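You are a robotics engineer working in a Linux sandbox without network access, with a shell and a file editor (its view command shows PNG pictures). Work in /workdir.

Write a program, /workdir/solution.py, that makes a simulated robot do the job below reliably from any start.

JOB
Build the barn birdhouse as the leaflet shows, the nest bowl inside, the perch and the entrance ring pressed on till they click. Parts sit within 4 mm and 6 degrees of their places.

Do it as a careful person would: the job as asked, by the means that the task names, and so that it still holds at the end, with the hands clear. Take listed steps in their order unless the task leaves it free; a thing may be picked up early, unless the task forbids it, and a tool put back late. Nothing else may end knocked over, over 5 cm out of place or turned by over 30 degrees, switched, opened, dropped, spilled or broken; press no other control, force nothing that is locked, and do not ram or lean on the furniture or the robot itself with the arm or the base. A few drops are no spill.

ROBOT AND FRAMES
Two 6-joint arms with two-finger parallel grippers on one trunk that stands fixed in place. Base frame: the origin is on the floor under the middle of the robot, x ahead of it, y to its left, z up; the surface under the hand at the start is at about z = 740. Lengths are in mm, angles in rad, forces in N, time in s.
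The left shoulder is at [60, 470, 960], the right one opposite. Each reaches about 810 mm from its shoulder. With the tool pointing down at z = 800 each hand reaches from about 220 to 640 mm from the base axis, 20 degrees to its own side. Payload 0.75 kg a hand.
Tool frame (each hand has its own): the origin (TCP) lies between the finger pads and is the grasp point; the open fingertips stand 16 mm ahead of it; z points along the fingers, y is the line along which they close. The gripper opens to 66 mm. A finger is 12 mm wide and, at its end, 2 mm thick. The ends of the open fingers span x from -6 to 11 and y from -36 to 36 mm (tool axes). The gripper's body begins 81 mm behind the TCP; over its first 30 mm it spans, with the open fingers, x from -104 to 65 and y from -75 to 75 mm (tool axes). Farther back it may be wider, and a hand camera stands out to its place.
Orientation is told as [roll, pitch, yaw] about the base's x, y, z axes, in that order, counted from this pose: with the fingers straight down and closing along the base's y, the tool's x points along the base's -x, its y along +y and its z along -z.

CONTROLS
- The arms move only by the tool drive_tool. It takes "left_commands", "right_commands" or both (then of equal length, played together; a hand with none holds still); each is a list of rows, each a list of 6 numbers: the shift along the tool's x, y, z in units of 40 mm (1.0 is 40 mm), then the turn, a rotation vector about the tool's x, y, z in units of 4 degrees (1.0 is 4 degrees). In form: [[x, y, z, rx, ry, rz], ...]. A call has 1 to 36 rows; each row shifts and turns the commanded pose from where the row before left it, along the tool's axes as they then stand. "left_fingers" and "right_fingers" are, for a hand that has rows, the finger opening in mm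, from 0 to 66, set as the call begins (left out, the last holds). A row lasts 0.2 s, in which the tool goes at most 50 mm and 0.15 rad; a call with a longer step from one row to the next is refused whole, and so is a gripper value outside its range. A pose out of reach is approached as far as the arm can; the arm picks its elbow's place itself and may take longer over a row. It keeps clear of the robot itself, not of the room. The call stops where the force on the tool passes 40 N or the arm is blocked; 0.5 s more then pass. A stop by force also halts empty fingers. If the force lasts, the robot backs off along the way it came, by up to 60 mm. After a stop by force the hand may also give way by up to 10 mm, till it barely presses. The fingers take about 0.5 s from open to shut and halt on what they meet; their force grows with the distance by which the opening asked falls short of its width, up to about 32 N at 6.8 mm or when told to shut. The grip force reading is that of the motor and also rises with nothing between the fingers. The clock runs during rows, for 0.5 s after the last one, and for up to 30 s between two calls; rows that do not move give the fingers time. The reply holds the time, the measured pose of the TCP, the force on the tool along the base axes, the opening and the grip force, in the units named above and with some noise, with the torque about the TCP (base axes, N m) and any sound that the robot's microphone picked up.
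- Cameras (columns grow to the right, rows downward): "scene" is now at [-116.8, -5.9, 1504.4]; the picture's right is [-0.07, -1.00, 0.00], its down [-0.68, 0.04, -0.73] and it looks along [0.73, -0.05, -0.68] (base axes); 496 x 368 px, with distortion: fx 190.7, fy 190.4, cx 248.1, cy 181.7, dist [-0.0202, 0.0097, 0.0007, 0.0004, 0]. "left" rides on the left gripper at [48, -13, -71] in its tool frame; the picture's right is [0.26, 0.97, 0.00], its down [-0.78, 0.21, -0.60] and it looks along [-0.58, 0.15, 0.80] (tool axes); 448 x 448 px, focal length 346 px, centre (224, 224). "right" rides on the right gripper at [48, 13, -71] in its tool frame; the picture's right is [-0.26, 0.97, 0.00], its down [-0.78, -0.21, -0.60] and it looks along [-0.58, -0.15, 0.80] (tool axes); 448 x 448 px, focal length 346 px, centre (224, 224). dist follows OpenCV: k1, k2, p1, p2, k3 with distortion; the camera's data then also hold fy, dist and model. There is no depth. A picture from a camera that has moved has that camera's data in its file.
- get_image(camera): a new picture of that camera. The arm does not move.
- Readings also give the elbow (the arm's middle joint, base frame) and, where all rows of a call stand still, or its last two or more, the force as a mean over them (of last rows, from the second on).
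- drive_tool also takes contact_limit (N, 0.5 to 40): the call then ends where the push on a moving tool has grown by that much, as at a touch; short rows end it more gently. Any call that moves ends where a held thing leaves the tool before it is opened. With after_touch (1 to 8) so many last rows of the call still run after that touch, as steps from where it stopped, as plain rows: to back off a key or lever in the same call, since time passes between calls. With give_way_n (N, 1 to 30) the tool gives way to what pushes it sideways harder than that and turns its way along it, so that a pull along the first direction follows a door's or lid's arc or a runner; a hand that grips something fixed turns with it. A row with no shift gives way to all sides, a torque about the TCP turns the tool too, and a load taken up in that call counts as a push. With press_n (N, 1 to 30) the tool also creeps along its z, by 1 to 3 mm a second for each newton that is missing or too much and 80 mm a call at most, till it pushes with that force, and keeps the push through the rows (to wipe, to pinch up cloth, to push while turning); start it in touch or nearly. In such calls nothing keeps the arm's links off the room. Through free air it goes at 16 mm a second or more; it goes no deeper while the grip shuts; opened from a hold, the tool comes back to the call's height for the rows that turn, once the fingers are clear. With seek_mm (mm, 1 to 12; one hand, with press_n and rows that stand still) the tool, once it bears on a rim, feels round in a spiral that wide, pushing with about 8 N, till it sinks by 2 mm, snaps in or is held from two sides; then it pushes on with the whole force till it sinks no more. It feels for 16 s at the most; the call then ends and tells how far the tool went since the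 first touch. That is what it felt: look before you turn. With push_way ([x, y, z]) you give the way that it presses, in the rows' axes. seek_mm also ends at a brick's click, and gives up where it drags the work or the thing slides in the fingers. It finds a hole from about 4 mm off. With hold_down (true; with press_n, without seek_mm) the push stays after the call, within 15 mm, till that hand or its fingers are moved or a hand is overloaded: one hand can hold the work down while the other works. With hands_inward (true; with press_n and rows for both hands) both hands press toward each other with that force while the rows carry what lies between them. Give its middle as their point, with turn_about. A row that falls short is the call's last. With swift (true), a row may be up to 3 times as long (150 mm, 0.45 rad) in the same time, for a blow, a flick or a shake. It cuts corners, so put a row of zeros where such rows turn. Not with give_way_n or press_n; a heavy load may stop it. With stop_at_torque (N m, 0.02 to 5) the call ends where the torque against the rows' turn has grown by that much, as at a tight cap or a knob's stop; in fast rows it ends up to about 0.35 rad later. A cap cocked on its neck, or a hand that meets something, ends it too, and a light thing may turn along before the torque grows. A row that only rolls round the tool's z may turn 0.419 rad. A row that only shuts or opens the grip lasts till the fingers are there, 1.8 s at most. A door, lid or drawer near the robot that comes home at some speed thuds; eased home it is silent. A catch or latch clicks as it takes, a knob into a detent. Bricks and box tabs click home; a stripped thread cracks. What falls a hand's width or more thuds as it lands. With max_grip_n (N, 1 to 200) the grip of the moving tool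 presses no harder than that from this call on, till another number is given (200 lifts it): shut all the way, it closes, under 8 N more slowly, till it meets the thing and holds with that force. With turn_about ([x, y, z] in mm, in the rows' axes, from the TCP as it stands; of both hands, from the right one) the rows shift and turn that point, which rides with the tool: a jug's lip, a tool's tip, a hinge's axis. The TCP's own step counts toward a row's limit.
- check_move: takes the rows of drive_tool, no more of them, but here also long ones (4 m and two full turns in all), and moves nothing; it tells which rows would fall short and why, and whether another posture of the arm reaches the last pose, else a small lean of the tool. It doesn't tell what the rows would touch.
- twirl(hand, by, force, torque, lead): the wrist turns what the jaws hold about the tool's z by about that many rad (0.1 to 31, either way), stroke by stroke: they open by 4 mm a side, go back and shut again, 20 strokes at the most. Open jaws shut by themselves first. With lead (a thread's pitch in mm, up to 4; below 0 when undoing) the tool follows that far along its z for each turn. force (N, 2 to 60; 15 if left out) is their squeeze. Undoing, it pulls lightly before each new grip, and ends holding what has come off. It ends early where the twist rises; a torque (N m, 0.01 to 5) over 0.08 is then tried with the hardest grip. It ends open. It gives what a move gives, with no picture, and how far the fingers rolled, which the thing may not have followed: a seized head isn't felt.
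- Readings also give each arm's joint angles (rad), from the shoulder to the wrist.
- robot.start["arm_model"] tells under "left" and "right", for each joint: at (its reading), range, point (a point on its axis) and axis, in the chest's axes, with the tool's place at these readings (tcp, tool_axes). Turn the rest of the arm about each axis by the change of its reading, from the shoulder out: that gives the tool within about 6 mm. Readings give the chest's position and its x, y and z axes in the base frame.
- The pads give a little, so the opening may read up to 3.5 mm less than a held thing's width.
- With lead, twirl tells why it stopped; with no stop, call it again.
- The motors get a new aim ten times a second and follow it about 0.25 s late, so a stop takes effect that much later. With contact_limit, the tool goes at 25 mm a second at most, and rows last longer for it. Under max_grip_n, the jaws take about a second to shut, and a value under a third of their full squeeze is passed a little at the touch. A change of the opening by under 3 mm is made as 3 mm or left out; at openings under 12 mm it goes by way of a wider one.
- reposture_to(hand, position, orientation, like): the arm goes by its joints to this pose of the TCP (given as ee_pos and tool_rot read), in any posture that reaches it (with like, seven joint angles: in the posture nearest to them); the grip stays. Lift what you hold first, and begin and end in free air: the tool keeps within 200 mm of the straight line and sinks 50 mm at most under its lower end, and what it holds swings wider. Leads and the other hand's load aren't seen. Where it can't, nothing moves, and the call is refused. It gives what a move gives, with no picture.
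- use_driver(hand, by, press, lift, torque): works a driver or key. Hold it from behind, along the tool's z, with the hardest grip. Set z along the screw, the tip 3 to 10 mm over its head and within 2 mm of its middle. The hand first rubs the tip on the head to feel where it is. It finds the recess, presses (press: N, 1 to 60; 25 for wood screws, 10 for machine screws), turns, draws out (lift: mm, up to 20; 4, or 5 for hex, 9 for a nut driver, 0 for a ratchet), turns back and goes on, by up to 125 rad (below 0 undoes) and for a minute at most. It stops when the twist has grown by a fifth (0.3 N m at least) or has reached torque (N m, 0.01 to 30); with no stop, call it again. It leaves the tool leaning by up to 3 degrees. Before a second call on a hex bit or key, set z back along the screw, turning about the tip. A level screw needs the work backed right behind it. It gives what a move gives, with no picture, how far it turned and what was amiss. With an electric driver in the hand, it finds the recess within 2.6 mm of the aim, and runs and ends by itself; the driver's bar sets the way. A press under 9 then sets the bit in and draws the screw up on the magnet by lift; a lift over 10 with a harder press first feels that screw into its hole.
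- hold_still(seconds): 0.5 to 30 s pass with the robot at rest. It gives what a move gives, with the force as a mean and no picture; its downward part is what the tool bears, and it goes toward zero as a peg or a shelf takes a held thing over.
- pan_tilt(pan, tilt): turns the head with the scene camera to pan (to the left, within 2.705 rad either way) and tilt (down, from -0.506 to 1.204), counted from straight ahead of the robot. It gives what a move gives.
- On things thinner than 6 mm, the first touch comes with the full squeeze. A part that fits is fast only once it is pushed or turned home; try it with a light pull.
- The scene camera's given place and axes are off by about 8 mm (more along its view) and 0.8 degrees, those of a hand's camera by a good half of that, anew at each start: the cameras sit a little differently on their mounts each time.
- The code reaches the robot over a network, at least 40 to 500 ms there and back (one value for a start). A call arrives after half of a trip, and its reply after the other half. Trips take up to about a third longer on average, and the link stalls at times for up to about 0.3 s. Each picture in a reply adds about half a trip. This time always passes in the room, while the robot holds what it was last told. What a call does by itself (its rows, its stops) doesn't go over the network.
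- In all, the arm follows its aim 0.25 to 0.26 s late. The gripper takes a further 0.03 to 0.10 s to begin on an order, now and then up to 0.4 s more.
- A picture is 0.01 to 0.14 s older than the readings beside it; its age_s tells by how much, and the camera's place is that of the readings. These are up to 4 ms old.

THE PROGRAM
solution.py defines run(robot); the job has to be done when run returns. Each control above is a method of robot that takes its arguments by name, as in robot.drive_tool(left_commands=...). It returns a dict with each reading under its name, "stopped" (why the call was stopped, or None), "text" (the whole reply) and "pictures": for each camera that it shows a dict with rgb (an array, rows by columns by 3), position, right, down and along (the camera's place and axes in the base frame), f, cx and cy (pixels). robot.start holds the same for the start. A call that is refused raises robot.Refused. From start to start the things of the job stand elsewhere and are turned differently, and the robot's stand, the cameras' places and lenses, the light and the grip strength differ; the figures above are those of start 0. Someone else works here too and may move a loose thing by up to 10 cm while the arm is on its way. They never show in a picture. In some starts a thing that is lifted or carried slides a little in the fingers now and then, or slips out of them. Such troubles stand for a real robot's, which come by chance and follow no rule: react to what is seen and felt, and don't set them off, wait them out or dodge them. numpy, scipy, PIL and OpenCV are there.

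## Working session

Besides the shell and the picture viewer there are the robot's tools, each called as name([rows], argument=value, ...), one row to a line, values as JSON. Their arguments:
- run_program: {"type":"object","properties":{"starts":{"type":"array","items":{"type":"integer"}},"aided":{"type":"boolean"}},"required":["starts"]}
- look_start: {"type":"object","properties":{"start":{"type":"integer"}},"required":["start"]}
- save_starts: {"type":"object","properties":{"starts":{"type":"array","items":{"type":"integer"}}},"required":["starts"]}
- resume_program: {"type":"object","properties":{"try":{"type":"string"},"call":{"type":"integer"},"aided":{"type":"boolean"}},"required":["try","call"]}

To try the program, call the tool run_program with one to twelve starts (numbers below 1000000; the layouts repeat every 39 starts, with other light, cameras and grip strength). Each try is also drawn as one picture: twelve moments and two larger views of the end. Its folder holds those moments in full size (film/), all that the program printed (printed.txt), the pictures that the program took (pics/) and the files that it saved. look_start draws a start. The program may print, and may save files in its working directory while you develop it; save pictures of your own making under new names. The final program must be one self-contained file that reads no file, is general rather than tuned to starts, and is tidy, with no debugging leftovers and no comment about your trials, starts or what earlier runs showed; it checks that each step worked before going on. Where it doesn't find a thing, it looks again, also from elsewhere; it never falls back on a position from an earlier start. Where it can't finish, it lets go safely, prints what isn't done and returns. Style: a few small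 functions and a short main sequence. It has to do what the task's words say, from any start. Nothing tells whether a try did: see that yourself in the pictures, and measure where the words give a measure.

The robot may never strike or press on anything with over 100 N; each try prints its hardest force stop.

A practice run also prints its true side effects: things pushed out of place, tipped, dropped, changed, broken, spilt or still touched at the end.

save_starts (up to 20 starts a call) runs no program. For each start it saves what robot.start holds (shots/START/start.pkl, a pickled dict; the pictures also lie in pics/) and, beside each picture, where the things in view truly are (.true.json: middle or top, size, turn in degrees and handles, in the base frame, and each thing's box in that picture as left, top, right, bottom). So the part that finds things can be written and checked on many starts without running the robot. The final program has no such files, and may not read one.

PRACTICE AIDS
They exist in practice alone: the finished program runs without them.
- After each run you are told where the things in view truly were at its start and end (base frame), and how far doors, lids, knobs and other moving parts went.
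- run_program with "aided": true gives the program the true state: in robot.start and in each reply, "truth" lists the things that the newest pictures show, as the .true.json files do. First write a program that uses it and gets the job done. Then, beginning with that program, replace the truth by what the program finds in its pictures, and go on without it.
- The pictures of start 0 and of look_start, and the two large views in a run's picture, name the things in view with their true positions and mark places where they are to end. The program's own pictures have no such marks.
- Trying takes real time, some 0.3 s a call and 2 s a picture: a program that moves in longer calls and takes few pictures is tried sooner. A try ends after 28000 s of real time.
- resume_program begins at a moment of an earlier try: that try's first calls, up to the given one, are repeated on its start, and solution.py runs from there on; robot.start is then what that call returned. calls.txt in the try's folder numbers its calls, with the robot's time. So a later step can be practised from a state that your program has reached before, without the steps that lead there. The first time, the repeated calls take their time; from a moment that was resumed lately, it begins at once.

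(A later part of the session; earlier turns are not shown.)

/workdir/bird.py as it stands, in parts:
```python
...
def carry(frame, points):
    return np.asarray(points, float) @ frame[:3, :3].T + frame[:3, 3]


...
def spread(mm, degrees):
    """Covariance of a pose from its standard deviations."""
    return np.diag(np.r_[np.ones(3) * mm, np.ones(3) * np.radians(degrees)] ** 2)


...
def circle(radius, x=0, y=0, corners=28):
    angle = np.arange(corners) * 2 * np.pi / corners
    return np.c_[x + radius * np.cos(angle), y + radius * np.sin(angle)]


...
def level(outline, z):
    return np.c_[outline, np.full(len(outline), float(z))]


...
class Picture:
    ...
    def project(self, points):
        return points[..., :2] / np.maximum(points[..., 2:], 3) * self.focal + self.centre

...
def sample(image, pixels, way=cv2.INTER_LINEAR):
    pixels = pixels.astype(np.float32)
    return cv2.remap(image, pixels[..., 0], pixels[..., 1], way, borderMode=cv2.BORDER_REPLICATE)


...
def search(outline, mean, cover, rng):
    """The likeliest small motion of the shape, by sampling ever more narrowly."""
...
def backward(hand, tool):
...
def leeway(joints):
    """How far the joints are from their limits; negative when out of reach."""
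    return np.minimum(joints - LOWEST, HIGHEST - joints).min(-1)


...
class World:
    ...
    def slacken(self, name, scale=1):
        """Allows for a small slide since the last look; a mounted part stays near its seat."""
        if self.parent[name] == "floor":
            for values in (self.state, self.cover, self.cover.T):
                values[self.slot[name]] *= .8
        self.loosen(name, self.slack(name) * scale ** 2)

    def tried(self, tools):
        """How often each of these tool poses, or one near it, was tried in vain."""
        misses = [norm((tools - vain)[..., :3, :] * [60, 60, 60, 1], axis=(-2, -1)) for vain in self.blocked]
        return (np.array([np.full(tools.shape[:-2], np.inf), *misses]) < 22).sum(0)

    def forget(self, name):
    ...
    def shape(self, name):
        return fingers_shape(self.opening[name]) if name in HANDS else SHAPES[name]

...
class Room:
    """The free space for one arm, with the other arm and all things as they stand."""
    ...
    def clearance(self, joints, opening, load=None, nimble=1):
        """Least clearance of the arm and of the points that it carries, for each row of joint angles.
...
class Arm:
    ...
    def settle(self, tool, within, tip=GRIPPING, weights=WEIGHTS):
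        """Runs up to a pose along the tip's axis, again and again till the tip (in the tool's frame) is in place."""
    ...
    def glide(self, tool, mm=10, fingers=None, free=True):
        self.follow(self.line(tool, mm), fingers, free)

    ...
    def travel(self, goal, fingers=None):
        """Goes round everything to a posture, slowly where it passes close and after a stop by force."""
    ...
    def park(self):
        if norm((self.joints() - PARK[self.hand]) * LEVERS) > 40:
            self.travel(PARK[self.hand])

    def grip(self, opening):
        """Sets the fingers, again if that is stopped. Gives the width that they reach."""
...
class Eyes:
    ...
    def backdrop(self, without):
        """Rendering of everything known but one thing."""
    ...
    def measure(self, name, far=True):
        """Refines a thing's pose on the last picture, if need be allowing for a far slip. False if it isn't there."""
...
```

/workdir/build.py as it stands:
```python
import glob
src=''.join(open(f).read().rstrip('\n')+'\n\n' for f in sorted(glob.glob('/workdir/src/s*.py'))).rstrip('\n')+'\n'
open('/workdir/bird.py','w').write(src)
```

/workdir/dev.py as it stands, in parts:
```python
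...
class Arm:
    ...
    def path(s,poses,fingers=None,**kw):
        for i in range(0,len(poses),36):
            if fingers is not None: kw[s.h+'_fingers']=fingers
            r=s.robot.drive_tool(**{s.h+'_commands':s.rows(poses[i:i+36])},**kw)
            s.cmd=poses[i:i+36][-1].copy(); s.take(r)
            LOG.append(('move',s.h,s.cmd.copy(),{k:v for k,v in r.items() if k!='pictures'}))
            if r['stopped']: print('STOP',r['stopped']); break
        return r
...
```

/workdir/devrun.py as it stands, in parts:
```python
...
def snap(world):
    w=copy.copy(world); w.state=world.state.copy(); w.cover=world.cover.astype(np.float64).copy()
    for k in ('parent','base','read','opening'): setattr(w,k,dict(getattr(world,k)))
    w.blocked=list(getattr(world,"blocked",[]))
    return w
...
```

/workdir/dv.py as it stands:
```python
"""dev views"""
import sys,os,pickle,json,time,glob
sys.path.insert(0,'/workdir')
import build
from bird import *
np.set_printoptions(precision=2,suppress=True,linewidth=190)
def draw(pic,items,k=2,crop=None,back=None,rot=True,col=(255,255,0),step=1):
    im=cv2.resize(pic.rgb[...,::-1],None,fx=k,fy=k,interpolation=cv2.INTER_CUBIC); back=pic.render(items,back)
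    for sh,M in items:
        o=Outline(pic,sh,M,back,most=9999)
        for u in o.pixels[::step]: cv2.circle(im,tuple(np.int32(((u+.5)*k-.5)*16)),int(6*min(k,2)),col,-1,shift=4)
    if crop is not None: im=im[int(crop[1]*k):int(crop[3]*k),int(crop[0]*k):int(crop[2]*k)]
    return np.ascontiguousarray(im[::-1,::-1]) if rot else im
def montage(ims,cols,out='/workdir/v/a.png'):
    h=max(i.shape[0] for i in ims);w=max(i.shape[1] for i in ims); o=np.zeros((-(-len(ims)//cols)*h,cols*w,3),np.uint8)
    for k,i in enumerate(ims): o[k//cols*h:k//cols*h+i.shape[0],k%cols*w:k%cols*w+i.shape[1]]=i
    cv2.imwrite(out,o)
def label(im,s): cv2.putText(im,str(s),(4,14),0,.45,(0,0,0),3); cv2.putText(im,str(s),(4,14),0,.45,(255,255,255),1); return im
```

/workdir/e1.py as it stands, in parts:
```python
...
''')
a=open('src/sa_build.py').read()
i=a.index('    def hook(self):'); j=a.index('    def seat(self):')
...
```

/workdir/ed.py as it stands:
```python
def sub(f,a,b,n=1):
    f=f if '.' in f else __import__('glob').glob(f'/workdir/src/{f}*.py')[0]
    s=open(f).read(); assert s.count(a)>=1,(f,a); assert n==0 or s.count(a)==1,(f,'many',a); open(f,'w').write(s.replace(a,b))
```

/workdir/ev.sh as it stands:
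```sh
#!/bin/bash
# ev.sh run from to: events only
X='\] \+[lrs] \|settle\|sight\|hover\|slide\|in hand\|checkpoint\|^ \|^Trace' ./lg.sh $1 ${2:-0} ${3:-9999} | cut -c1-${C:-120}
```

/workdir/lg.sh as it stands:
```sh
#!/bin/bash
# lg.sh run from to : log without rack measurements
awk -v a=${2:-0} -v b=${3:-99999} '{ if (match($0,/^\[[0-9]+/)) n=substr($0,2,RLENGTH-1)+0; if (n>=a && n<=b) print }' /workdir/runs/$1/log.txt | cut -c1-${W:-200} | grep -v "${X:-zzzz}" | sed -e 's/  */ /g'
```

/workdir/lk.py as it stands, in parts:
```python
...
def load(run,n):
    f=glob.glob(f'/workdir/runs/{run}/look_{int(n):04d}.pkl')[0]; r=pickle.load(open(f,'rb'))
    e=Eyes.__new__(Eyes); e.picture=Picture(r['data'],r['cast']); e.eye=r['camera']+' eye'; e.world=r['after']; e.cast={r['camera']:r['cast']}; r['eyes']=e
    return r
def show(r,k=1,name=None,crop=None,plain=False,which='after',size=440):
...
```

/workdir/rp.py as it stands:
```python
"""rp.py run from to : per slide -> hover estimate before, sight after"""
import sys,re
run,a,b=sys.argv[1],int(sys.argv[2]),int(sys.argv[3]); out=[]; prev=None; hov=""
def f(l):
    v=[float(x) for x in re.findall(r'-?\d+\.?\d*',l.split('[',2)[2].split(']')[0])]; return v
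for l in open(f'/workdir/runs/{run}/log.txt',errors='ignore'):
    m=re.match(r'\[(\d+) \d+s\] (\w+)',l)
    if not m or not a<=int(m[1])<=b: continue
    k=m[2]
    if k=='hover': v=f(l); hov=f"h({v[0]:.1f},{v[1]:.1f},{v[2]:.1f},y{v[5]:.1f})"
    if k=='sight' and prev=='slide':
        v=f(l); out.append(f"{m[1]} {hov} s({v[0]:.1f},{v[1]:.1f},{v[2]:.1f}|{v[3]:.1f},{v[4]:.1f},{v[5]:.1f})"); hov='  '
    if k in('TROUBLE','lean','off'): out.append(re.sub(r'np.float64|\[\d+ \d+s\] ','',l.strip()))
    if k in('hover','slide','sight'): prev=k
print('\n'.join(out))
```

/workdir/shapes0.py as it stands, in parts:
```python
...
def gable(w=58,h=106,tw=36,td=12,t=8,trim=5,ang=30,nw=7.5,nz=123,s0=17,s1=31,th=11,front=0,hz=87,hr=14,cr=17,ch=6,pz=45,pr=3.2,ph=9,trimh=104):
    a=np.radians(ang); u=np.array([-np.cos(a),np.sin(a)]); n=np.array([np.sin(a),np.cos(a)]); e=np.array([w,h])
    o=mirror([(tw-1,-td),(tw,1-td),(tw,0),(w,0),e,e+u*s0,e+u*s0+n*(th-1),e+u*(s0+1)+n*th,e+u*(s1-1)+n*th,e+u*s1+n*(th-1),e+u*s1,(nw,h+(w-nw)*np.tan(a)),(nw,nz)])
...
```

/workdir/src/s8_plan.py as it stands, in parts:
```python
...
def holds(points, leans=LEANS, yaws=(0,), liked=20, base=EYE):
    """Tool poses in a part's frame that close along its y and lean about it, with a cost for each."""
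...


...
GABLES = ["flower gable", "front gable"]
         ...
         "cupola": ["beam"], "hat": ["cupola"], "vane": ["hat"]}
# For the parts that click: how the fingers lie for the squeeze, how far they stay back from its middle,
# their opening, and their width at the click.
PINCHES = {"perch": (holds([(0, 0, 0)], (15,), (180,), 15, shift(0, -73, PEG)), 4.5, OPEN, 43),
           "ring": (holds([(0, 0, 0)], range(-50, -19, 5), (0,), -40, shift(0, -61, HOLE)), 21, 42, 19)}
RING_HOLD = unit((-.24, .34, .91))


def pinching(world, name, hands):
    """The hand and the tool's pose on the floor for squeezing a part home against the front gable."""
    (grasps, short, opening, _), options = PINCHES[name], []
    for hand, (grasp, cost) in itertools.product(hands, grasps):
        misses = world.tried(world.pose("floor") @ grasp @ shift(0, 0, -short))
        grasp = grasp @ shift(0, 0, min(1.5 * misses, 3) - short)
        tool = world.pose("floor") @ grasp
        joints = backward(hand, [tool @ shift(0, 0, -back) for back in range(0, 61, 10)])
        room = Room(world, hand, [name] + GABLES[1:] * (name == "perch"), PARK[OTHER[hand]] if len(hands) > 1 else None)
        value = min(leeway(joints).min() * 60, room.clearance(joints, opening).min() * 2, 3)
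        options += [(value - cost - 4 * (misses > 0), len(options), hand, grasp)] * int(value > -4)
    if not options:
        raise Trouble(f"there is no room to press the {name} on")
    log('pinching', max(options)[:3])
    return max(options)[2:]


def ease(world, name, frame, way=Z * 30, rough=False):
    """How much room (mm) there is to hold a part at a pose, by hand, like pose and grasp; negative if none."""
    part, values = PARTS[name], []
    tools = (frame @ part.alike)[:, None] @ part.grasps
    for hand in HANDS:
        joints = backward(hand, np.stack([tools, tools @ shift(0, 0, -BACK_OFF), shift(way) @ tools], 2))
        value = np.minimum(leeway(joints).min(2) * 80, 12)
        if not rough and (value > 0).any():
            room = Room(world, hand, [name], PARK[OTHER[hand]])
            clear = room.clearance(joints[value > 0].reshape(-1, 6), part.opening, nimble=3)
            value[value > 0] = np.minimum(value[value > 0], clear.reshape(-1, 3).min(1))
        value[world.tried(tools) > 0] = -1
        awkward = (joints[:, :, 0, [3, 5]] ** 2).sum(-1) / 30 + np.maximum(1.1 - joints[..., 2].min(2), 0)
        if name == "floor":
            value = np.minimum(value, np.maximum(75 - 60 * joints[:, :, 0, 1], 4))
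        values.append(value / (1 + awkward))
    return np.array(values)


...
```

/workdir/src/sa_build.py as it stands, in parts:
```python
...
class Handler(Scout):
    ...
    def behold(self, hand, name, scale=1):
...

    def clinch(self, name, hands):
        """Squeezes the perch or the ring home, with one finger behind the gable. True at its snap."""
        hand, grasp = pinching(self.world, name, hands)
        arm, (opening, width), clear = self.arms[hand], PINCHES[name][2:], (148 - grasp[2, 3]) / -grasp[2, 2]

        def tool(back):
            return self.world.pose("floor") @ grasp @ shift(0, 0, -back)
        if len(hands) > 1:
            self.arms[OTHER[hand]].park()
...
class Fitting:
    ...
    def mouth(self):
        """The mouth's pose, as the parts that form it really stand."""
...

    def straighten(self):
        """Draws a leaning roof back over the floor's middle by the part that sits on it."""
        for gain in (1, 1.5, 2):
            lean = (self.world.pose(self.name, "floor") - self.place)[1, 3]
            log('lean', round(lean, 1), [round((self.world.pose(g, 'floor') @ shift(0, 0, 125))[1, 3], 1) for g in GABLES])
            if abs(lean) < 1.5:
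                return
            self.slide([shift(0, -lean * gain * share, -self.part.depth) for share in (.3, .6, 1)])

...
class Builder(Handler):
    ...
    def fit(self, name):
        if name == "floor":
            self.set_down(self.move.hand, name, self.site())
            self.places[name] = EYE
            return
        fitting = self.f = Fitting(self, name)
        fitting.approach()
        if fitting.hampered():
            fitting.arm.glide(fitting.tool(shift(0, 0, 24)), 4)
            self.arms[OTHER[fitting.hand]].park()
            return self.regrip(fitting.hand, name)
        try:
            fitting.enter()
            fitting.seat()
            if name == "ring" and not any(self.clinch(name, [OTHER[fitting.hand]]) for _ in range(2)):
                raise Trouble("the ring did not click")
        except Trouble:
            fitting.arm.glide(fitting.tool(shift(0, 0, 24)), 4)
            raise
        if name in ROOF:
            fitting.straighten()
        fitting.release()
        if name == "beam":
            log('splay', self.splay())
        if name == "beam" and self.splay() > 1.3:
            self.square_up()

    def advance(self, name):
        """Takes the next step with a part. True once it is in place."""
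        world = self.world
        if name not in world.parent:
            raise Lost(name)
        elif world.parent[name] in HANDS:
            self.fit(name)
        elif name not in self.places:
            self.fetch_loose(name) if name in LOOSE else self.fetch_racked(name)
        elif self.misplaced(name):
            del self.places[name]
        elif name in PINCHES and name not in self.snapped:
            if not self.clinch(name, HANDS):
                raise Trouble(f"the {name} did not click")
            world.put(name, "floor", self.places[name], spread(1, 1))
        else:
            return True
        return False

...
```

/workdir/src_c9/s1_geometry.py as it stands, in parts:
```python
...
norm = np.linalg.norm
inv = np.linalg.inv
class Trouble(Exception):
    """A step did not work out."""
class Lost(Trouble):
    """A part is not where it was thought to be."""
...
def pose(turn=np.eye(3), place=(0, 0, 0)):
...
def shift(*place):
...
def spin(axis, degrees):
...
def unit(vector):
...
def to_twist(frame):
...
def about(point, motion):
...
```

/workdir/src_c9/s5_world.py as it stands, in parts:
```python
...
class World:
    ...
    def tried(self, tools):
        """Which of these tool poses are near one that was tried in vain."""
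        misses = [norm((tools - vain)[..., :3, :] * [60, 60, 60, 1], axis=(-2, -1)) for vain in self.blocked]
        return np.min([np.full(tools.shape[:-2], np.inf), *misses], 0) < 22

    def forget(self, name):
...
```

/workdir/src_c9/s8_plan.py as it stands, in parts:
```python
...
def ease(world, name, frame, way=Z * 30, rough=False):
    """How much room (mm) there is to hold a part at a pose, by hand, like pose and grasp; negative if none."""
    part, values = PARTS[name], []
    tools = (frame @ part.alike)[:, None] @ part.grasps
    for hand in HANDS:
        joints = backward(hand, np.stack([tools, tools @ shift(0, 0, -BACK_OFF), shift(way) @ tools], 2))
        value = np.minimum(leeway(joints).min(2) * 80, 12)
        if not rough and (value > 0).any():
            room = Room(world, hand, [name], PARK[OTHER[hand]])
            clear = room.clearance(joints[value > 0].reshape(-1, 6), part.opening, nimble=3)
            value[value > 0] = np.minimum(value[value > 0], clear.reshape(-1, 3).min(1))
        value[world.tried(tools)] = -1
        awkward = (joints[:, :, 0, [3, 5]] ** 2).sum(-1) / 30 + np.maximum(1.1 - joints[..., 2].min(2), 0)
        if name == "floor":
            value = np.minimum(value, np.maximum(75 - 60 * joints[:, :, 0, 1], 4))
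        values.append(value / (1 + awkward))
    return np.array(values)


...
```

View /workdir/v/a.png

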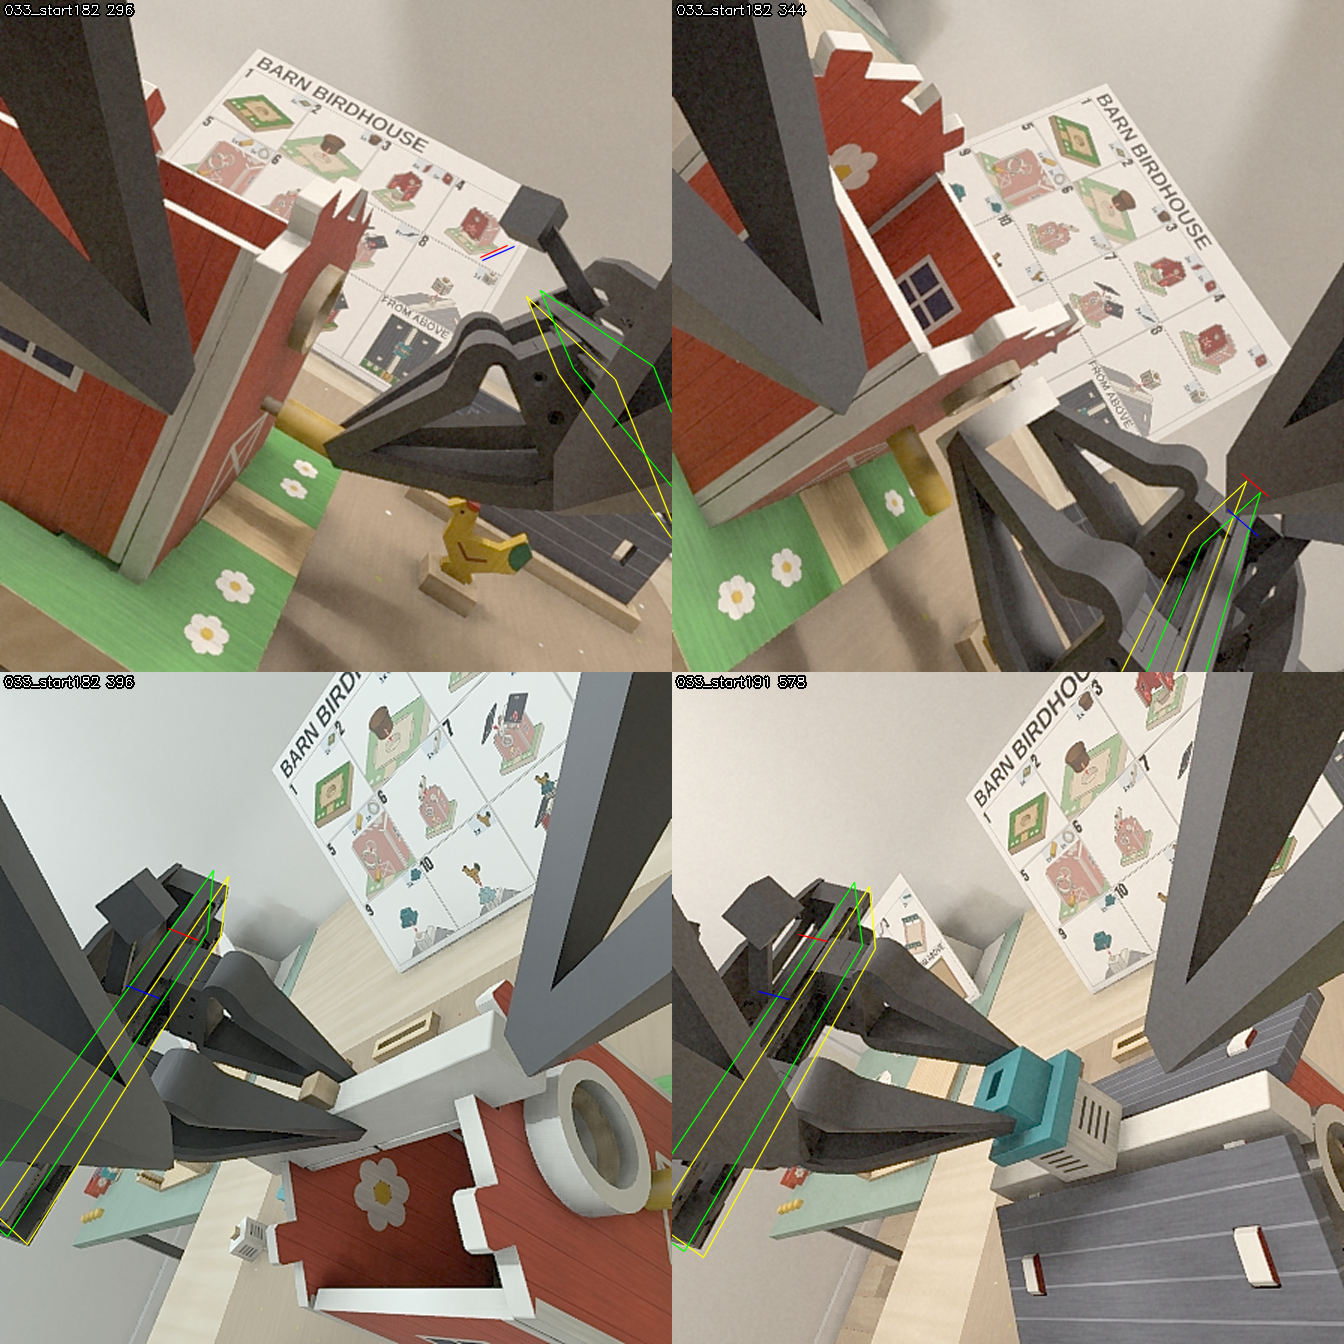

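```bash
cd /workdir && ./ev.sh 033_start180 340 450 | cut -c1-150; echo; ./ev.sh 033_start167 315 400 | cut -c1-150; echo; grep -h "stopped" runs/033_start18[02]/log.txt | cut -c1-200; grep -h "clinch left" runs/033*/log.txt | cut -c1-140
```

```text
[347 729s] gripped ring 46.3 [-0.35 0.32 0.89 -0.37 -0.19 -0.2 ]
[356 753s] hampered? 0.5 3.1 0.59
[358 753s] hook [np.float64(25.6)]
[365 766s] pinching (np.float64(2.6666666666666665), 1, 'left')
[371 780s] clinch left [ 0.57 0. -0.82] 19.7 27.1 [-0.01 0.55 1.08 -0.23 -0.04 -0.19]
[373 784s] pinching (np.float64(1.1208102958747073), 4, 'left')
[380 796s] clinch left [ 0.34 0. -0.94] 19.4 28.0 [-0.62 0.5 0.42 0.21 -0.18 0.05]
[383 802s] TROUBLE the ring did not click
[390 814s] hampered? 1.4 2.2 0.59
[392 814s] hook [np.float64(17.1)]
[398 826s] pinching (np.float64(-1.3333333333333335), 2, 'left')
[405 840s] clinch left [ 0.57 0. -0.82] 19.4 27.6 [-1.53 0.76 -0.15 -0.13 0.08 -0.47]
[407 843s] pinching (np.float64(-1.3333333333333335), 2, 'left')
[413 852s] clinch left [ 0.57 0. -0.82] 19.7 25.4 [ 0.31 0.45 1.19 0.57 -0.04 0.18]
[416 858s] TROUBLE the ring did not click
[422 874s] set down [ 1.01 2.5 0.42 0.75 -0.49 0.06]
[423 875s] !! drive_tool stopped in row 2 (right hand): the force on the tool passed its limit at 58 N (the readings are
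[426 879s] plan ring right 9.5 z [ 0.33 -0.09 -0.94]
[434 900s] gripped ring 46.1 [-0.71 -0.24 0.18 0.15 -0.35 -0. ]
[442 923s] hampered? 0.3 3.5 0.6
[444 923s] hook [np.float64(26.8)]
[450 935s] pinching (np.float64(-3.503799812183459), 2, 'left')

[324 724s] gripped ring 45.9 [ 0.55 1.15 -0.02 -0.23 -0.05 -0.24]
[334 749s] hampered? 1.2 3.0 0.57
[336 749s] hook [np.float64(27.7)]
[351 777s] hook [np.float64(24.5)]
[360 799s] TROUBLE there is no room to press the ring on
[366 807s] hampered? 1.1 2.2 0.57
[368 807s] hook [np.float64(28.8)]
[375 820s] pinching (np.float64(2.4309290504143157), 3, 'left')
[385 842s] !! drive_tool None snap time: 842.0 | left_ee_pos: [389.7, -44.7, 883.9] | left_tool_rot: [-0.026, -0.588, 0.
[385 842s] clinch left [ 0.57 0. -0.82] 19.2 snap 26.7 [ 0.03 0.16 -0.06 -0.33 0.05 -0.13]
[391 849s] plan beam left 10.4 z [ 0. 0.5 -0.87]
[400 875s] gripped beam 13.0 [ 0.07 0.07 1.29 0.11 -0.09 -0.03]

[423 875s]   !! drive_tool stopped in row 2 (right hand): the force on the tool passed its limit at 58 N (the readings are from after the stop); the commanded pose is now the measured one None time: 8
[60 202s]   !! drive_tool stopped in row 2 (left hand): the force on the tool passed its limit at 40 N (the readings are from after the stop); the commanded pose is now the measured one None time: 201
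[538 1180s] clinch left [ 0.57  0.   -0.82] 19.3 snap 30.4 [ 0.    1.36  0.97 -0.14 -0.1   0.04]
[385 842s] clinch left [ 0.57  0.   -0.82] 19.2 snap 26.7 [ 0.03  0.16 -0.06 -0.33  0.05 -0.13]
[381 776s] clinch left [ 0.64  0.   -0.77] 19.3 snap 26.2 [-0.75 -0.04  0.1   0.07 -0.09 -0.16]
[381 997s] clinch left [ 0.57  0.   -0.82] 19.2 snap 30.1 [-1.45  1.36  0.46 -0.42  0.17  0.  ]
[371 780s] clinch left [ 0.57  0.   -0.82] 19.7  27.1 [-0.01  0.55  1.08 -0.23 -0.04 -0.19]
[380 796s] clinch left [ 0.34  0.   -0.94] 19.4  28.0 [-0.62  0.5   0.42  0.21 -0.18  0.05]
[405 840s] clinch left [ 0.57  0.   -0.82] 19.4  27.6 [-1.53  0.76 -0.15 -0.13  0.08 -0.47]
[413 852s] clinch left [ 0.57  0.   -0.82] 19.7  25.4 [ 0.31  0.45  1.19  0.57 -0.04  0.18]
[457 951s] clinch left [ 0.64  0.   -0.77] 19.4  28.1 [-0.06  0.31  0.94 -0.84 -0.04  0.  ]
[467 967s] clinch left [ 0.64  0.   -0.77] 19.4 snap 26.0 [ 0.5  -0.04 -0.24  0.13 -0.07  0.03]
[355 825s] clinch left [ 0.57  0.   -0.82] 19.6  24.9 [-0.9  -0.16 -1.25 -0.05 -0.4  -0.17]
[363 840s] clinch left [ 0.34  0.   -0.94] 19.4 snap 23.1 [-0.82  0.59 -0.42 -0.04 -0.05  0.01]
[679 1601s] clinch left [ 0.64  0.   -0.77] 19.3 snap 27.3 [ 0.86  0.62  0.18 -0.19  0.04 -0.14]
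[480 1030s] clinch left [ 0.64  0.   -0.77] 19.1 snap 30.7 [-0.85  0.06 -0.54 -0.23 -0.09 -0.04]
[469 1087s] clinch left [ 0.64  0.   -0.77] 19.5 snap 28.5 [-1.1   0.92  1.82 -0.55 -0.01 -0.37]
[382 847s] clinch left [ 0.64  0.   -0.77] 19.2 snap 30.5 [-1.17 -0.34 -0.1  -0.55 -0.09 -0.38]
[382 832s] clinch left [ 0.64  0.   -0.77] 19.2 snap 27.5 [-0.62  0.05 -0.86 -0.28 -0.13  0.02]
```

```bash
cd /workdir && python - <<'EOF'
from ed import sub
s=open('src/s8_plan.py').read()
a=s.index('# For the parts that click'); b=s.index('def ease(world')
s=s[:a]+'''# For the parts that click: how the fingers lie for the squeeze, how far they stay back from its middle,
# their opening, and their width at the click.
PINCHES = {"perch": (holds([(0, 0, 0)], (5,), (180,), 5, shift(0, -73, PEG)), 5.5, OPEN, 43),
           "ring": (holds([(0, 0, 0)], range(-50, -19, 5), (0,), -40, shift(0, -61, HOLE)), 21, 42, 19)}
RING_HOLD = unit((-.24, .34, .91))


def pinching(world, name, hand):
    """The tool's pose on the floor for squeezing a part home against the front gable."""
    (grasps, short, opening, _), options = PINCHES[name], []
    room = Room(world, hand, [name] + GABLES[1:] * (name == "perch"))
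    for grasp, cost in grasps:
        grasp = grasp @ shift(0, 0, -short)
        tool = world.pose("floor") @ grasp
        joints = backward(hand, [tool @ shift(0, 0, -back) for back in range(0, 61, 10)])
        value = min(leeway(joints).min() * 60, room.clearance(joints, opening).min() * 2, 3)
        options += [(value - cost - 2 * world.tried(tool), len(options), grasp)] * int(value > -4)
    if not options:
        raise Trouble(f"there is no room to press the {name} on")
    log('pinching', max(options)[:2])
    return max(options)[2]


'''+s[b:]
open('src/s8_plan.py','w').write(s)
sub('s5','''        """How often each of these tool poses, or one near it, was tried in vain."""
        misses = [norm((tools - vain)[..., :3, :] * [60, 60, 60, 1], axis=(-2, -1)) for vain in self.blocked]
        return (np.array([np.full(tools.shape[:-2], np.inf), *misses]) < 22).sum(0)
''','''        """Which of these tool poses are near one that was tried in vain."""
        misses = [norm((tools - vain)[..., :3, :] * [60, 60, 60, 1], axis=(-2, -1)) for vain in self.blocked]
        return np.min([np.full(tools.shape[:-2], np.inf), *misses], 0) < 22
''')
sub('s8','value[world.tried(tools) > 0] = -1','value[world.tried(tools)] = -1')
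s=open('src/sa_build.py').read()
a=s.index('    def clinch(self, name, hands):'); b=s.index('PECKS = ')
s=s[:a]+'''    def clinch(self, name, hand, fitting=None):
        """Squeezes the perch or the ring home, with one finger behind the gable. True at its snap."""
        arm, (opening, width), grasp = self.arms[hand], PINCHES[name][2:], pinching(self.world, name, hand)
        clear, reached, heard = (148 - grasp[2, 3]) / -grasp[2, 2], opening, ""

        def tool(back):
            return self.world.pose("floor") @ grasp @ shift(0, 0, -back)
        arm.travel(backward(hand, tool(clear)), opening)
        if not self.behold(hand, "floor") | self.eyes.measure("front gable"):
            raise Lost("floor")
        with contextlib.suppress(Trouble):
            arm.glide(tool(3), 7)
            arm.settle(tool(3), 1.2)
            arm.glide(tool(0), 1.5, free=False)
            if norm((inv(tool(0)) @ arm.tool())[:3, 3] * [1, .6, .7]) < 4:
                reached, heard = arm.grip(width - 12), arm.heard
                log('clinch', hand, grasp[:3, 2], reached, heard, arm.reply[hand + '_gripper_force'], to_twist(inv(tool(0)) @ arm.tool()) * [1, 1, 1, 57, 57, 57])
            if fitting and abs(reached - width) < 3 and not SNAP.search(heard):
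                heard = fitting.rock(tool(0)[:3, 2])
        if SNAP.search(heard):
            self.snapped.add(name)
        else:
            self.world.blocked.append(tool(0))
        arm.grip(opening)
        arm.glide(tool(clear), 8)
        self.world.slacken("floor", 2)
        if reached < width - 5 and name not in self.snapped:
            raise Lost(name)
        return name in self.snapped


SNAP = re.compile("snap|click")
'''+s[b:]
open('src/sa_build.py','w').write(s)
sub('sa','''    def straighten(self):''','''    def rock(self, way):
        """Presses in the rim that lies along a way, while the other hand squeezes the near one. Gives what is heard."""
        far, self.arm.heard = unit(way @ self.mouth()[:3, :3] * [1, 1, 0]), ""
        for push, tilt in ((3, 2), (6, 4), (10, 4), (0, 0)):
            if tilt == 0 or not SNAP.search(self.arm.heard):
                motion = shift(0, 0, -self.part.depth - push) @ about(-24 * far, spin(np.cross(Z, far), tilt))
                self.arm.glide(self.tool(motion), 3, free=False)
                log('rock', push, tilt, self.arm.heard, self.world.opening, to_twist(self.reached()) * [1, 1, 1, 57, 57, 57])
        return self.arm.heard

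    def straighten(self):''')
sub('sa','''any(self.clinch(name, [OTHER[fitting.hand]]) for _ in range(2))''','''any(self.clinch(name, OTHER[fitting.hand], fitting) for _ in range(3))''')
sub('sa','''            if not self.clinch(name, HANDS):''','''            self.arms["left"].park()
            if not self.clinch(name, "right"):''')
EOF
head -20 src/s1_geometry.py; ls runs/033_start180/ck* runs/033_start172/ck*; ./lg.sh 033_start167 336 361 | grep -v "settle\|NO q0.00" | grep "sight\|hover\|slide\|hook" | cut -c1-120
```

```text
"""Builds the barn birdhouse with two arms and their hand cameras."""
import contextlib
import copy
import functools
import heapq
import itertools

import cv2
import numpy as np
from scipy.spatial.distance import cdist
from scipy.spatial.transform import Rotation

# ---------------------------------------------------------------- geometry

EYE = np.eye(4)
X, Y, Z = np.eye(3)
norm = np.linalg.norm
inv = np.linalg.inv


runs/033_start172/ck_0041.pkl
runs/033_start172/ck_0069.pkl
runs/033_start172/ck_0094.pkl
runs/033_start172/ck_0131.pkl
runs/033_start172/ck_0163.pkl
runs/033_start172/ck_0220.pkl
runs/033_start172/ck_0293.pkl
runs/033_start180/ck_0039.pkl
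runs/033_start180/ck_0080.pkl
runs/033_start180/ck_0105.pkl
runs/033_start180/ck_0140.pkl
runs/033_start180/ck_0173.pkl
runs/033_start180/ck_0223.pkl
runs/033_start180/ck_0274.pkl
runs/033_start180/ck_0339.pkl
runs/033_start180/ck_0473.pkl
runs/033_start180/ck_0533.pkl
runs/033_start180/ck_0574.pkl
runs/033_start180/ck_0615.pkl
runs/033_start180/ck_0649.pkl
runs/033_start180/ck_0688.pkl
runs/033_start180/ck_0721.pkl
[336 749s] sight [-0.87 0.5 5.02 0.74 1.89 -0.89] -5.6
[336 749s] hook [np.float64(27.7)]
[342 762s] hover [ 0.17 2.44 3.05 -7.71 0.13 -0.16] -4.9
[343 766s] slide [ 1.79 3.26 -4.71 -1.17 0.21 0.29] 0
[345 766s] sight [ 2.09 2.3 0.81 1.12 -1.67 0.91] 0
[346 773s] slide [ 2.29 2.69 -1.69 -0.54 -1.66 0.81] 0
[348 773s] sight [ 2.04 2.7 0.39 0.14 -0.81 0.83] 0
[351 777s] sight [ 1.27 0.68 1.43 -4.63 -0.97 0.85] -2.8
[351 777s] hook [np.float64(24.5)]
[353 782s] hover [-0.36 2.15 3.28 -8.33 -0.37 0.09] -5.3
[354 786s] slide [ 0.64 2.43 -4.45 -1.26 0.07 0.24] 4.1
[356 786s] sight [ 0.91 1.32 0.04 3.4 1.79 -0.45] -1.3
[357 794s] slide [-0.27 1.92 -3.07 1.41 1.69 -0.11] 2.3
[359 794s] sight [-0.65 0.29 -3.95 -1.45 0.27 -0.41] 3.5
```

```bash
cd /workdir && python - <<'EOF'
from ed import sub
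sub('s1','import itertools\n','import itertools\nimport re\n')
EOF
python build.py; ./ev.sh 033_start183 290 640 | cut -c1-150; python rp.py 033_start183 330 630 | cut -c1-150 | head -70
```

```text
[293 752s] hook [np.float64(-9.4)]
[305 773s] off front gable 0.1 0.2
[309 790s] orient perch -0.791074449286765 3.9414964 4.0110636 [ 0.02 0.18 -0. ]
[312 802s] orient perch 0.7621535901254812 3.9979706 4.23355 [ 0.02 0.16 -0. ]
[314 810s] orient perch -0.64069575554845 4.1533065 4.4676914 [ 0.01 0.1 -0. ]
[316 818s] orient perch 0.6209705908847973 4.319521 4.396943 [-0.01 -0.07 0. ]
[316 818s] plan perch right 9.7 z [ 0.79 0. -0.62]
[325 841s] gripped perch 12.2 [ 0.04 -0.56 -1.39 0.15 -0.03 0.19]
[334 868s] hampered? 0.9 13.2 0.41
[442 1074s] TROUBLE the perch does not go in
[448 1085s] hampered? 0.9 7.1 0.22
[557 1296s] TROUBLE the perch does not go in
[562 1311s] set down [-2.41 0.05 0.86 0.06 -0.11 -0.25]
[568 1326s] orient perch -0.80176539032911 4.093012 4.102513 [ 0.04 0.24 -0. ]
[570 1336s] orient perch 0.7636374818733527 4.1370425 4.389908 [ 0.04 0.24 -0. ]
[572 1344s] orient perch -0.6434764325334809 4.197939 4.4961324 [ 0.03 0.19 -0. ]
[574 1352s] orient perch 0.6268765248067597 4.1757793 4.3043065 [ 0.01 0.07 -0. ]
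[574 1352s] plan perch right 9.0 z [ 0.79 0. -0.62]
[582 1369s] gripped perch 11.5 [ 1.36 -0.5 0.15 0.12 0.39 -0.01]
[591 1392s] hampered? 0.9 11.9 0.44
[619 1440s] off perch 2.9 4.5
[619 1440s] pinching (np.float64(3.0), 0, 'right')
[631 1483s] !! drive_tool None snap time: 1482.7 | left_ee_pos: [250.7, 412.5, 1062.7] | left_tool_rot: [-0.068, -0.199,
[631 1483s] clinch right [ 0.26 -0. -0.97] 43.0 snap 26.5 [ 0.93 -0.48 -2.26 0.24 0.26 -0.21]
[633 1489s] plan ring right 9.7 z [ 0.33 0.09 -0.94]
343 h(-0.0,-0.2,2.4,y0.3) s(0.7,-0.2,0.5|3.0,-0.8,1.0)
352 h(-0.0,0.0,1.5,y0.3) s(1.7,-0.8,1.1|1.2,-1.0,0.8)
360 h(0.2,0.8,1.2,y0.6) s(0.8,-1.1,0.8|1.1,-1.4,1.4)
370 h(-0.0,-0.2,2.6,y0.7) s(1.4,-1.3,1.4|2.5,-1.7,1.6)
373    s(1.2,0.0,0.9|2.0,-0.1,0.1)
384 h(0.4,-0.1,2.9,y0.8) s(0.7,-0.3,0.6|2.8,-1.1,1.5)
387    s(2.0,0.2,0.7|1.2,-0.5,-1.4)
401 h(-1.3,-0.7,1.8,y0.5) s(-0.0,-0.1,0.7|2.2,-1.1,1.0)
404    s(0.9,0.7,0.7|2.3,0.1,-1.8)
415 h(0.4,1.2,1.6,y0.8) s(-0.5,0.7,0.6|0.8,-1.0,1.3)
418    s(2.0,1.3,0.7|2.2,-0.3,-1.6)
421    s(1.8,1.4,0.9|2.0,-0.1,-1.8)
434 h(0.4,-0.8,1.8,y1.2) s(-0.7,-2.8,0.8|2.8,-1.6,1.4)
437    s(0.4,-2.5,0.7|-0.5,-0.3,0.1)
440    s(1.3,-0.8,0.8|0.7,-0.6,0.6)
TROUBLE the perch does not go in
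456 h(0.1,0.3,1.9,y1.0) s(0.9,-1.3,0.7|2.4,-0.2,0.7)
466 h(-0.4,-0.3,2.5,y0.2) s(0.7,-0.2,0.8|3.3,-0.6,2.0)
476 h(-0.4,0.5,2.1,y0.4) s(2.1,0.7,0.9|4.1,-0.7,1.6)
484 h(-0.0,-0.7,1.7,y0.9) s(0.7,-1.9,0.6|2.8,-0.7,1.1)
487    s(1.7,-2.1,0.6|1.0,0.2,0.2)
496 h(0.8,0.3,1.6,y0.8) s(1.5,-1.4,0.7|3.5,-0.8,1.6)
499    s(0.8,-1.9,0.7|1.8,0.5,0.1)
513 h(0.3,0.8,2.3,y0.6) s(0.1,-1.2,0.8|3.7,-0.7,1.5)
516    s(1.0,-0.2,0.7|2.0,0.6,1.2)
529 h(0.1,0.5,2.5,y0.8) s(0.4,0.7,0.8|0.7,-0.8,1.4)
532    s(2.8,-0.5,0.8|1.4,-0.2,0.2)
535    s(1.7,-1.4,0.9|-0.6,-0.4,-0.7)
549 h(0.1,-0.6,1.2,y0.8) s(0.8,-1.6,0.6|2.3,-0.3,2.1)
552    s(1.8,-0.2,0.8|1.8,0.2,0.9)
555    s(2.3,-1.2,0.7|1.6,-0.2,2.3)
TROUBLE the perch does not go in
600 h(-0.2,0.5,1.2,y0.6) s(0.6,-2.5,0.5|1.0,-1.2,1.0)
612 h(-0.2,0.2,1.2,y0.4) s(-0.1,-0.3,-2.4|-1.3,-0.8,0.8)
615    s(0.1,-0.4,-5.7|-0.6,0.3,0.2)
off perch 2.9 4.5
```

```bash
cd /workdir && python lk.py 033_start183 309@perch! 312@perch! 314@perch! 316@perch! 309@perch 312@perch 314@perch 316@perch c=4 && python - <<'EOF'
import cv2
im=cv2.imread('/workdir/v/a.png'); cv2.imwrite('/workdir/v/a.png',cv2.resize(im,None,fx=.75,fy=.75,interpolation=cv2.INTER_AREA))
EOF
grep -h "orient" runs/033*/log.txt | cut -c1-110; cat src/s3_vision.py | sed -n 1,75p
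```

```text
[440 966s] orient perch -0.7882358550039497 3.2158782 4.1972237 [-0.23 -0.69 -0.  ]
[695 1499s] orient hat 2.7468362 4.3527217
[256 583s] orient perch -0.7469237678228958 2.7733424 3.7034461 [ 0.63 -0.26  0.  ]
[605 1247s] orient hat 3.6506271 4.7781706
[297 656s] orient perch -0.897361443816159 2.9654617 4.1653476 [ 0.12 -0.94 -0.01]
[289 597s] orient perch -0.8809292428085839 4.2255087 4.206395 [-0.18  0.2   0.02]
[292 606s] orient perch 0.8344767250920948 3.3733718 3.9734669 [-0.42  0.45  0.05]
[540 1086s] orient hat 3.1289742 4.7143373
[299 796s] orient perch -0.774897901606482 4.018778 4.0590873 [0.14 0.16 0.  ]
[302 807s] orient perch 0.7818988461534588 3.2695348 3.7608948 [ 0.3   0.34 -0.  ]
[539 1363s] orient hat 3.5011334 4.729181
[278 601s] orient perch -0.7932732476647681 3.2316265 4.1580033 [ 0.01 -0.68  0.  ]
[652 1320s] orient hat 3.1377 4.5526047
[267 626s] orient perch -0.7504396699032941 3.6507742 3.9604 [ 0.04  0.04 -0.  ]
[270 637s] orient perch 0.7903692887712195 4.0014954 4.001766 [ 0.22  0.21 -0.  ]
[508 1146s] orient hat 3.8883967 4.7809606
[309 790s] orient perch -0.791074449286765 3.9414964 4.0110636 [ 0.02  0.18 -0.  ]
[312 802s] orient perch 0.7621535901254812 3.9979706 4.23355 [ 0.02  0.16 -0.  ]
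[314 810s] orient perch -0.64069575554845 4.1533065 4.4676914 [ 0.01  0.1  -0.  ]
[316 818s] orient perch 0.6209705908847973 4.319521 4.396943 [-0.01 -0.07  0.  ]
[568 1326s] orient perch -0.80176539032911 4.093012 4.102513 [ 0.04  0.24 -0.  ]
[570 1336s] orient perch 0.7636374818733527 4.1370425 4.389908 [ 0.04  0.24 -0.  ]
[572 1344s] orient perch -0.6434764325334809 4.197939 4.4961324 [ 0.03  0.19 -0.  ]
[574 1352s] orient perch 0.6268765248067597 4.1757793 4.3043065 [ 0.01  0.07 -0.  ]
[902 2107s] orient hat 3.216362 4.2781086
[400 863s] orient perch -0.7902597202921822 2.9545918 4.1589937 [ 0.41 -0.86  0.  ]
[766 1554s] orient hat 2.9231749 4.4498787
[353 827s] orient perch 0.6876400216467226 3.954152 3.968587 [-0.    0.22  0.09]
[356 840s] orient perch -0.9562434855475902 3.5741858 4.527542 [-0.02  0.87  0.35]
[686 1552s] orient hat 3.4501672 4.3481684
[267 608s] orient perch -0.7810452541509163 2.8193686 3.8912969 [-0.71 -0.41 -0.  ]
[285 626s] orient perch -0.7985637972553803 2.6716576 3.9514635 [ 1.   -0.26 -0.01]
[552 1187s] orient hat 3.667763 4.6909237

# ---------------------------------------------------------------- pictures

# Mean and spread of a paint's log brightness, log(red / green) and log(blue / green) on a face that looks up.
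PAINTS = {
    "any": ((4.7, .17, -.25), (.8, .4, .4)),
    "board": ((4.85, .21, -.28), (.27, .045, .05)),
    "table": ((5.15, .15, -.26), (.25, .045, .06)),
    "wood": ((5.12, .19, -.33), (.32, .06, .08)),
    "white": ((5.36, .05, -.1), (.32, .05, .06)),
    "red": ((4.75, 1.05, -.33), (.35, .28, .16)),
    "green": ((4.65, -.49, -.74), (.33, .16, .18)),
    "teal": ((4.75, -.7, .02), (.33, .28, .11)),
    "deep": ((4.05, -.95, .06), (.4, .5, .15)),
    "yellow": ((4.92, .31, -1.08), (.33, .14, .3)),
    "ochre": ((4.2, .35, -.9), (.45, .2, .4)),
    "brown": ((4.48, .32, -.4), (.3, .09, .12)),
    "lining": ((4.3, .21, -.19), (.33, .07, .09)),
    "navy": ((4.38, .02, .05), (.33, .08, .12)),
    "shade": ((4.42, -.05, -.41), (.4, .3, .14)),
    "black": ((4.15, .05, -.07), (.38, .06, .08)),
}
PAINT = {name: i for i, name in enumerate(PAINTS)}
MEAN, SPREAD = np.array(list(PAINTS.values()), np.float32).transpose(1, 0, 2)
PLAIN = np.array([PAINT[paint] for paint in "any board table white green teal yellow navy lining".split()]
                 + [PAINT[paint] + .5 for paint in "wood red teal yellow brown black".split()])
SIDELONG = np.float32([-.6, .08, -.09])


def expected(paint):
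    """A paint's colour. The paint number's fraction grows as its face turns away from the light."""
    whole = np.asarray(paint).astype(int)
    return MEAN[whole] + SIDELONG * np.float32(2 * (paint - whole))[..., None]


def likeness(tint, paint):
    return np.exp(-.25 * (((tint - expected(paint)) / SPREAD[np.asarray(paint).astype(int)]) ** 2).sum(-1))


class Picture:
    """A camera's picture with its lens and the colour features."""

    def __init__(self, data, cast):
        self.rgb = data["rgb"]
        self.size = np.array(self.rgb.shape[1::-1])
        self.focal, self.centre = data["f"], np.array([data["cx"], data["cy"]]) - .5
        axes = np.c_[data["right"], data["down"], data["along"]]
        self.told = pose(Rotation.from_matrix(axes).as_matrix(), data["position"])
        self.light = ((self.rgb / 255) ** 2.2).astype(np.float32)
        red, green, blue = cv2.split(cv2.GaussianBlur(self.rgb.astype(np.float32), (0, 0), .7) + 8)
        self.tint = np.log(np.dstack([(red + green + blue) / 3, red / green, blue / green])) - np.float32(cast)

    def classes(self):
        """The likeliest paint of each pixel."""
        odds = [likeness(self.tint, paint) ** 2 / SPREAD[int(paint)].prod() for paint in PLAIN]
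        return PLAIN.astype(int)[np.argmax(odds, 0)]

    def project(self, points):
        return points[..., :2] / np.maximum(points[..., 2:], 3) * self.focal + self.centre

    def rays(self, pixels):
        flat = (np.asarray(pixels, float) - self.centre) / self.focal
        return np.concatenate([flat, np.ones_like(flat[..., :1])], -1)

    def inside(self, pixels, margin):
        return ((pixels > margin) & (pixels < self.size - 1 - margin)).all(-1)

    def render(self, items, onto=None):
        """Nearness (1 / depth) and paint of each pixel for shapes posed in the camera's frame."""
        near, paints = np.zeros((2, *self.size[::-1]), np.float32) if onto is None else np.array(onto)
        for shape, frame in items:
            for loops, paint in shape.faces:
                loops = [carry(frame, loop) for loop in loops]
                depths, pixels = loops[0][:, 2], [self.project(loop) for loop in loops]
```

View /workdir/v/a.png

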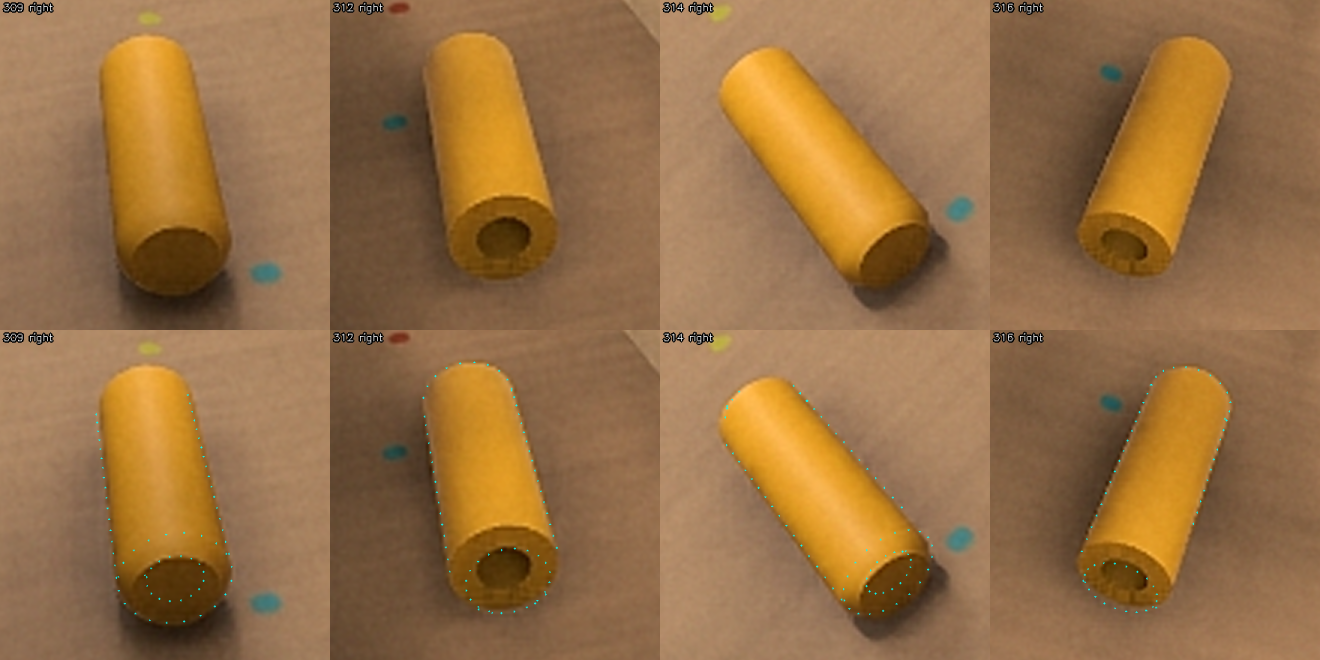

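```bash
cd /workdir && cat > t21.py <<'EOF'
from lk import *
import re,bird
bird.log=lambda *a:None
rows=[];ims=[]
for d in sorted(glob.glob('runs/029*')+glob.glob('runs/03*')):
    for l in open(d+'/log.txt',errors='ignore'):
        m=re.match(r'\[(\d+) \d+s\] orient perch',l)
        if not m or not os.path.exists(f'{d}/look_{int(m[1]):04d}.pkl'): continue
        r=load(d[5:],m[1]); e=r['eyes']; w=e.world
        if 'perch' not in w.parent: continue
        M=w.pose('perch',e.eye); toward=unit(inv(M)[:3,3])[2]
        if abs(toward)<.45: continue
        end=np.sign(toward)
        def tone(r,z,q):
            px=e.picture.project(carry(M,level(circle(r),end*(18+z))))
            return np.percentile(sample(e.picture.tint,px[None])[...,0],q)
        f=max(tone(4.7,z,20)-tone(1.6,z,60) for z in np.arange(-3,3.1,.5))
        back=e.backdrop('perch'); q=[]
        for flip in (EYE,spin(X,180)):
            F=M@flip
            fit=Fit(e.picture,SHAPES['perch'],F,spread((.5,.5,2),(2,2,.1)),back,np.zeros(6))
            q.append((fit.quality,unit(inv(F)[:3,3])[2]<0))
        dq=[a for a,s in q if s][0]-[a for a,s in q if not s][0]
        im=cv2.resize(show(r,name='perch',plain=True),(150,150)); cv2.rectangle(im,(0,0),(150,18),(0,0,0),-1)
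        rows.append((f,label(im,f'{f:.2f} {dq:.2f} {abs(toward):.2f}')))
rows.sort(key=lambda r:r[0]); montage([r[1] for r in rows],9); print(len(rows))
EOF
python t21.py
```

```text
59
```

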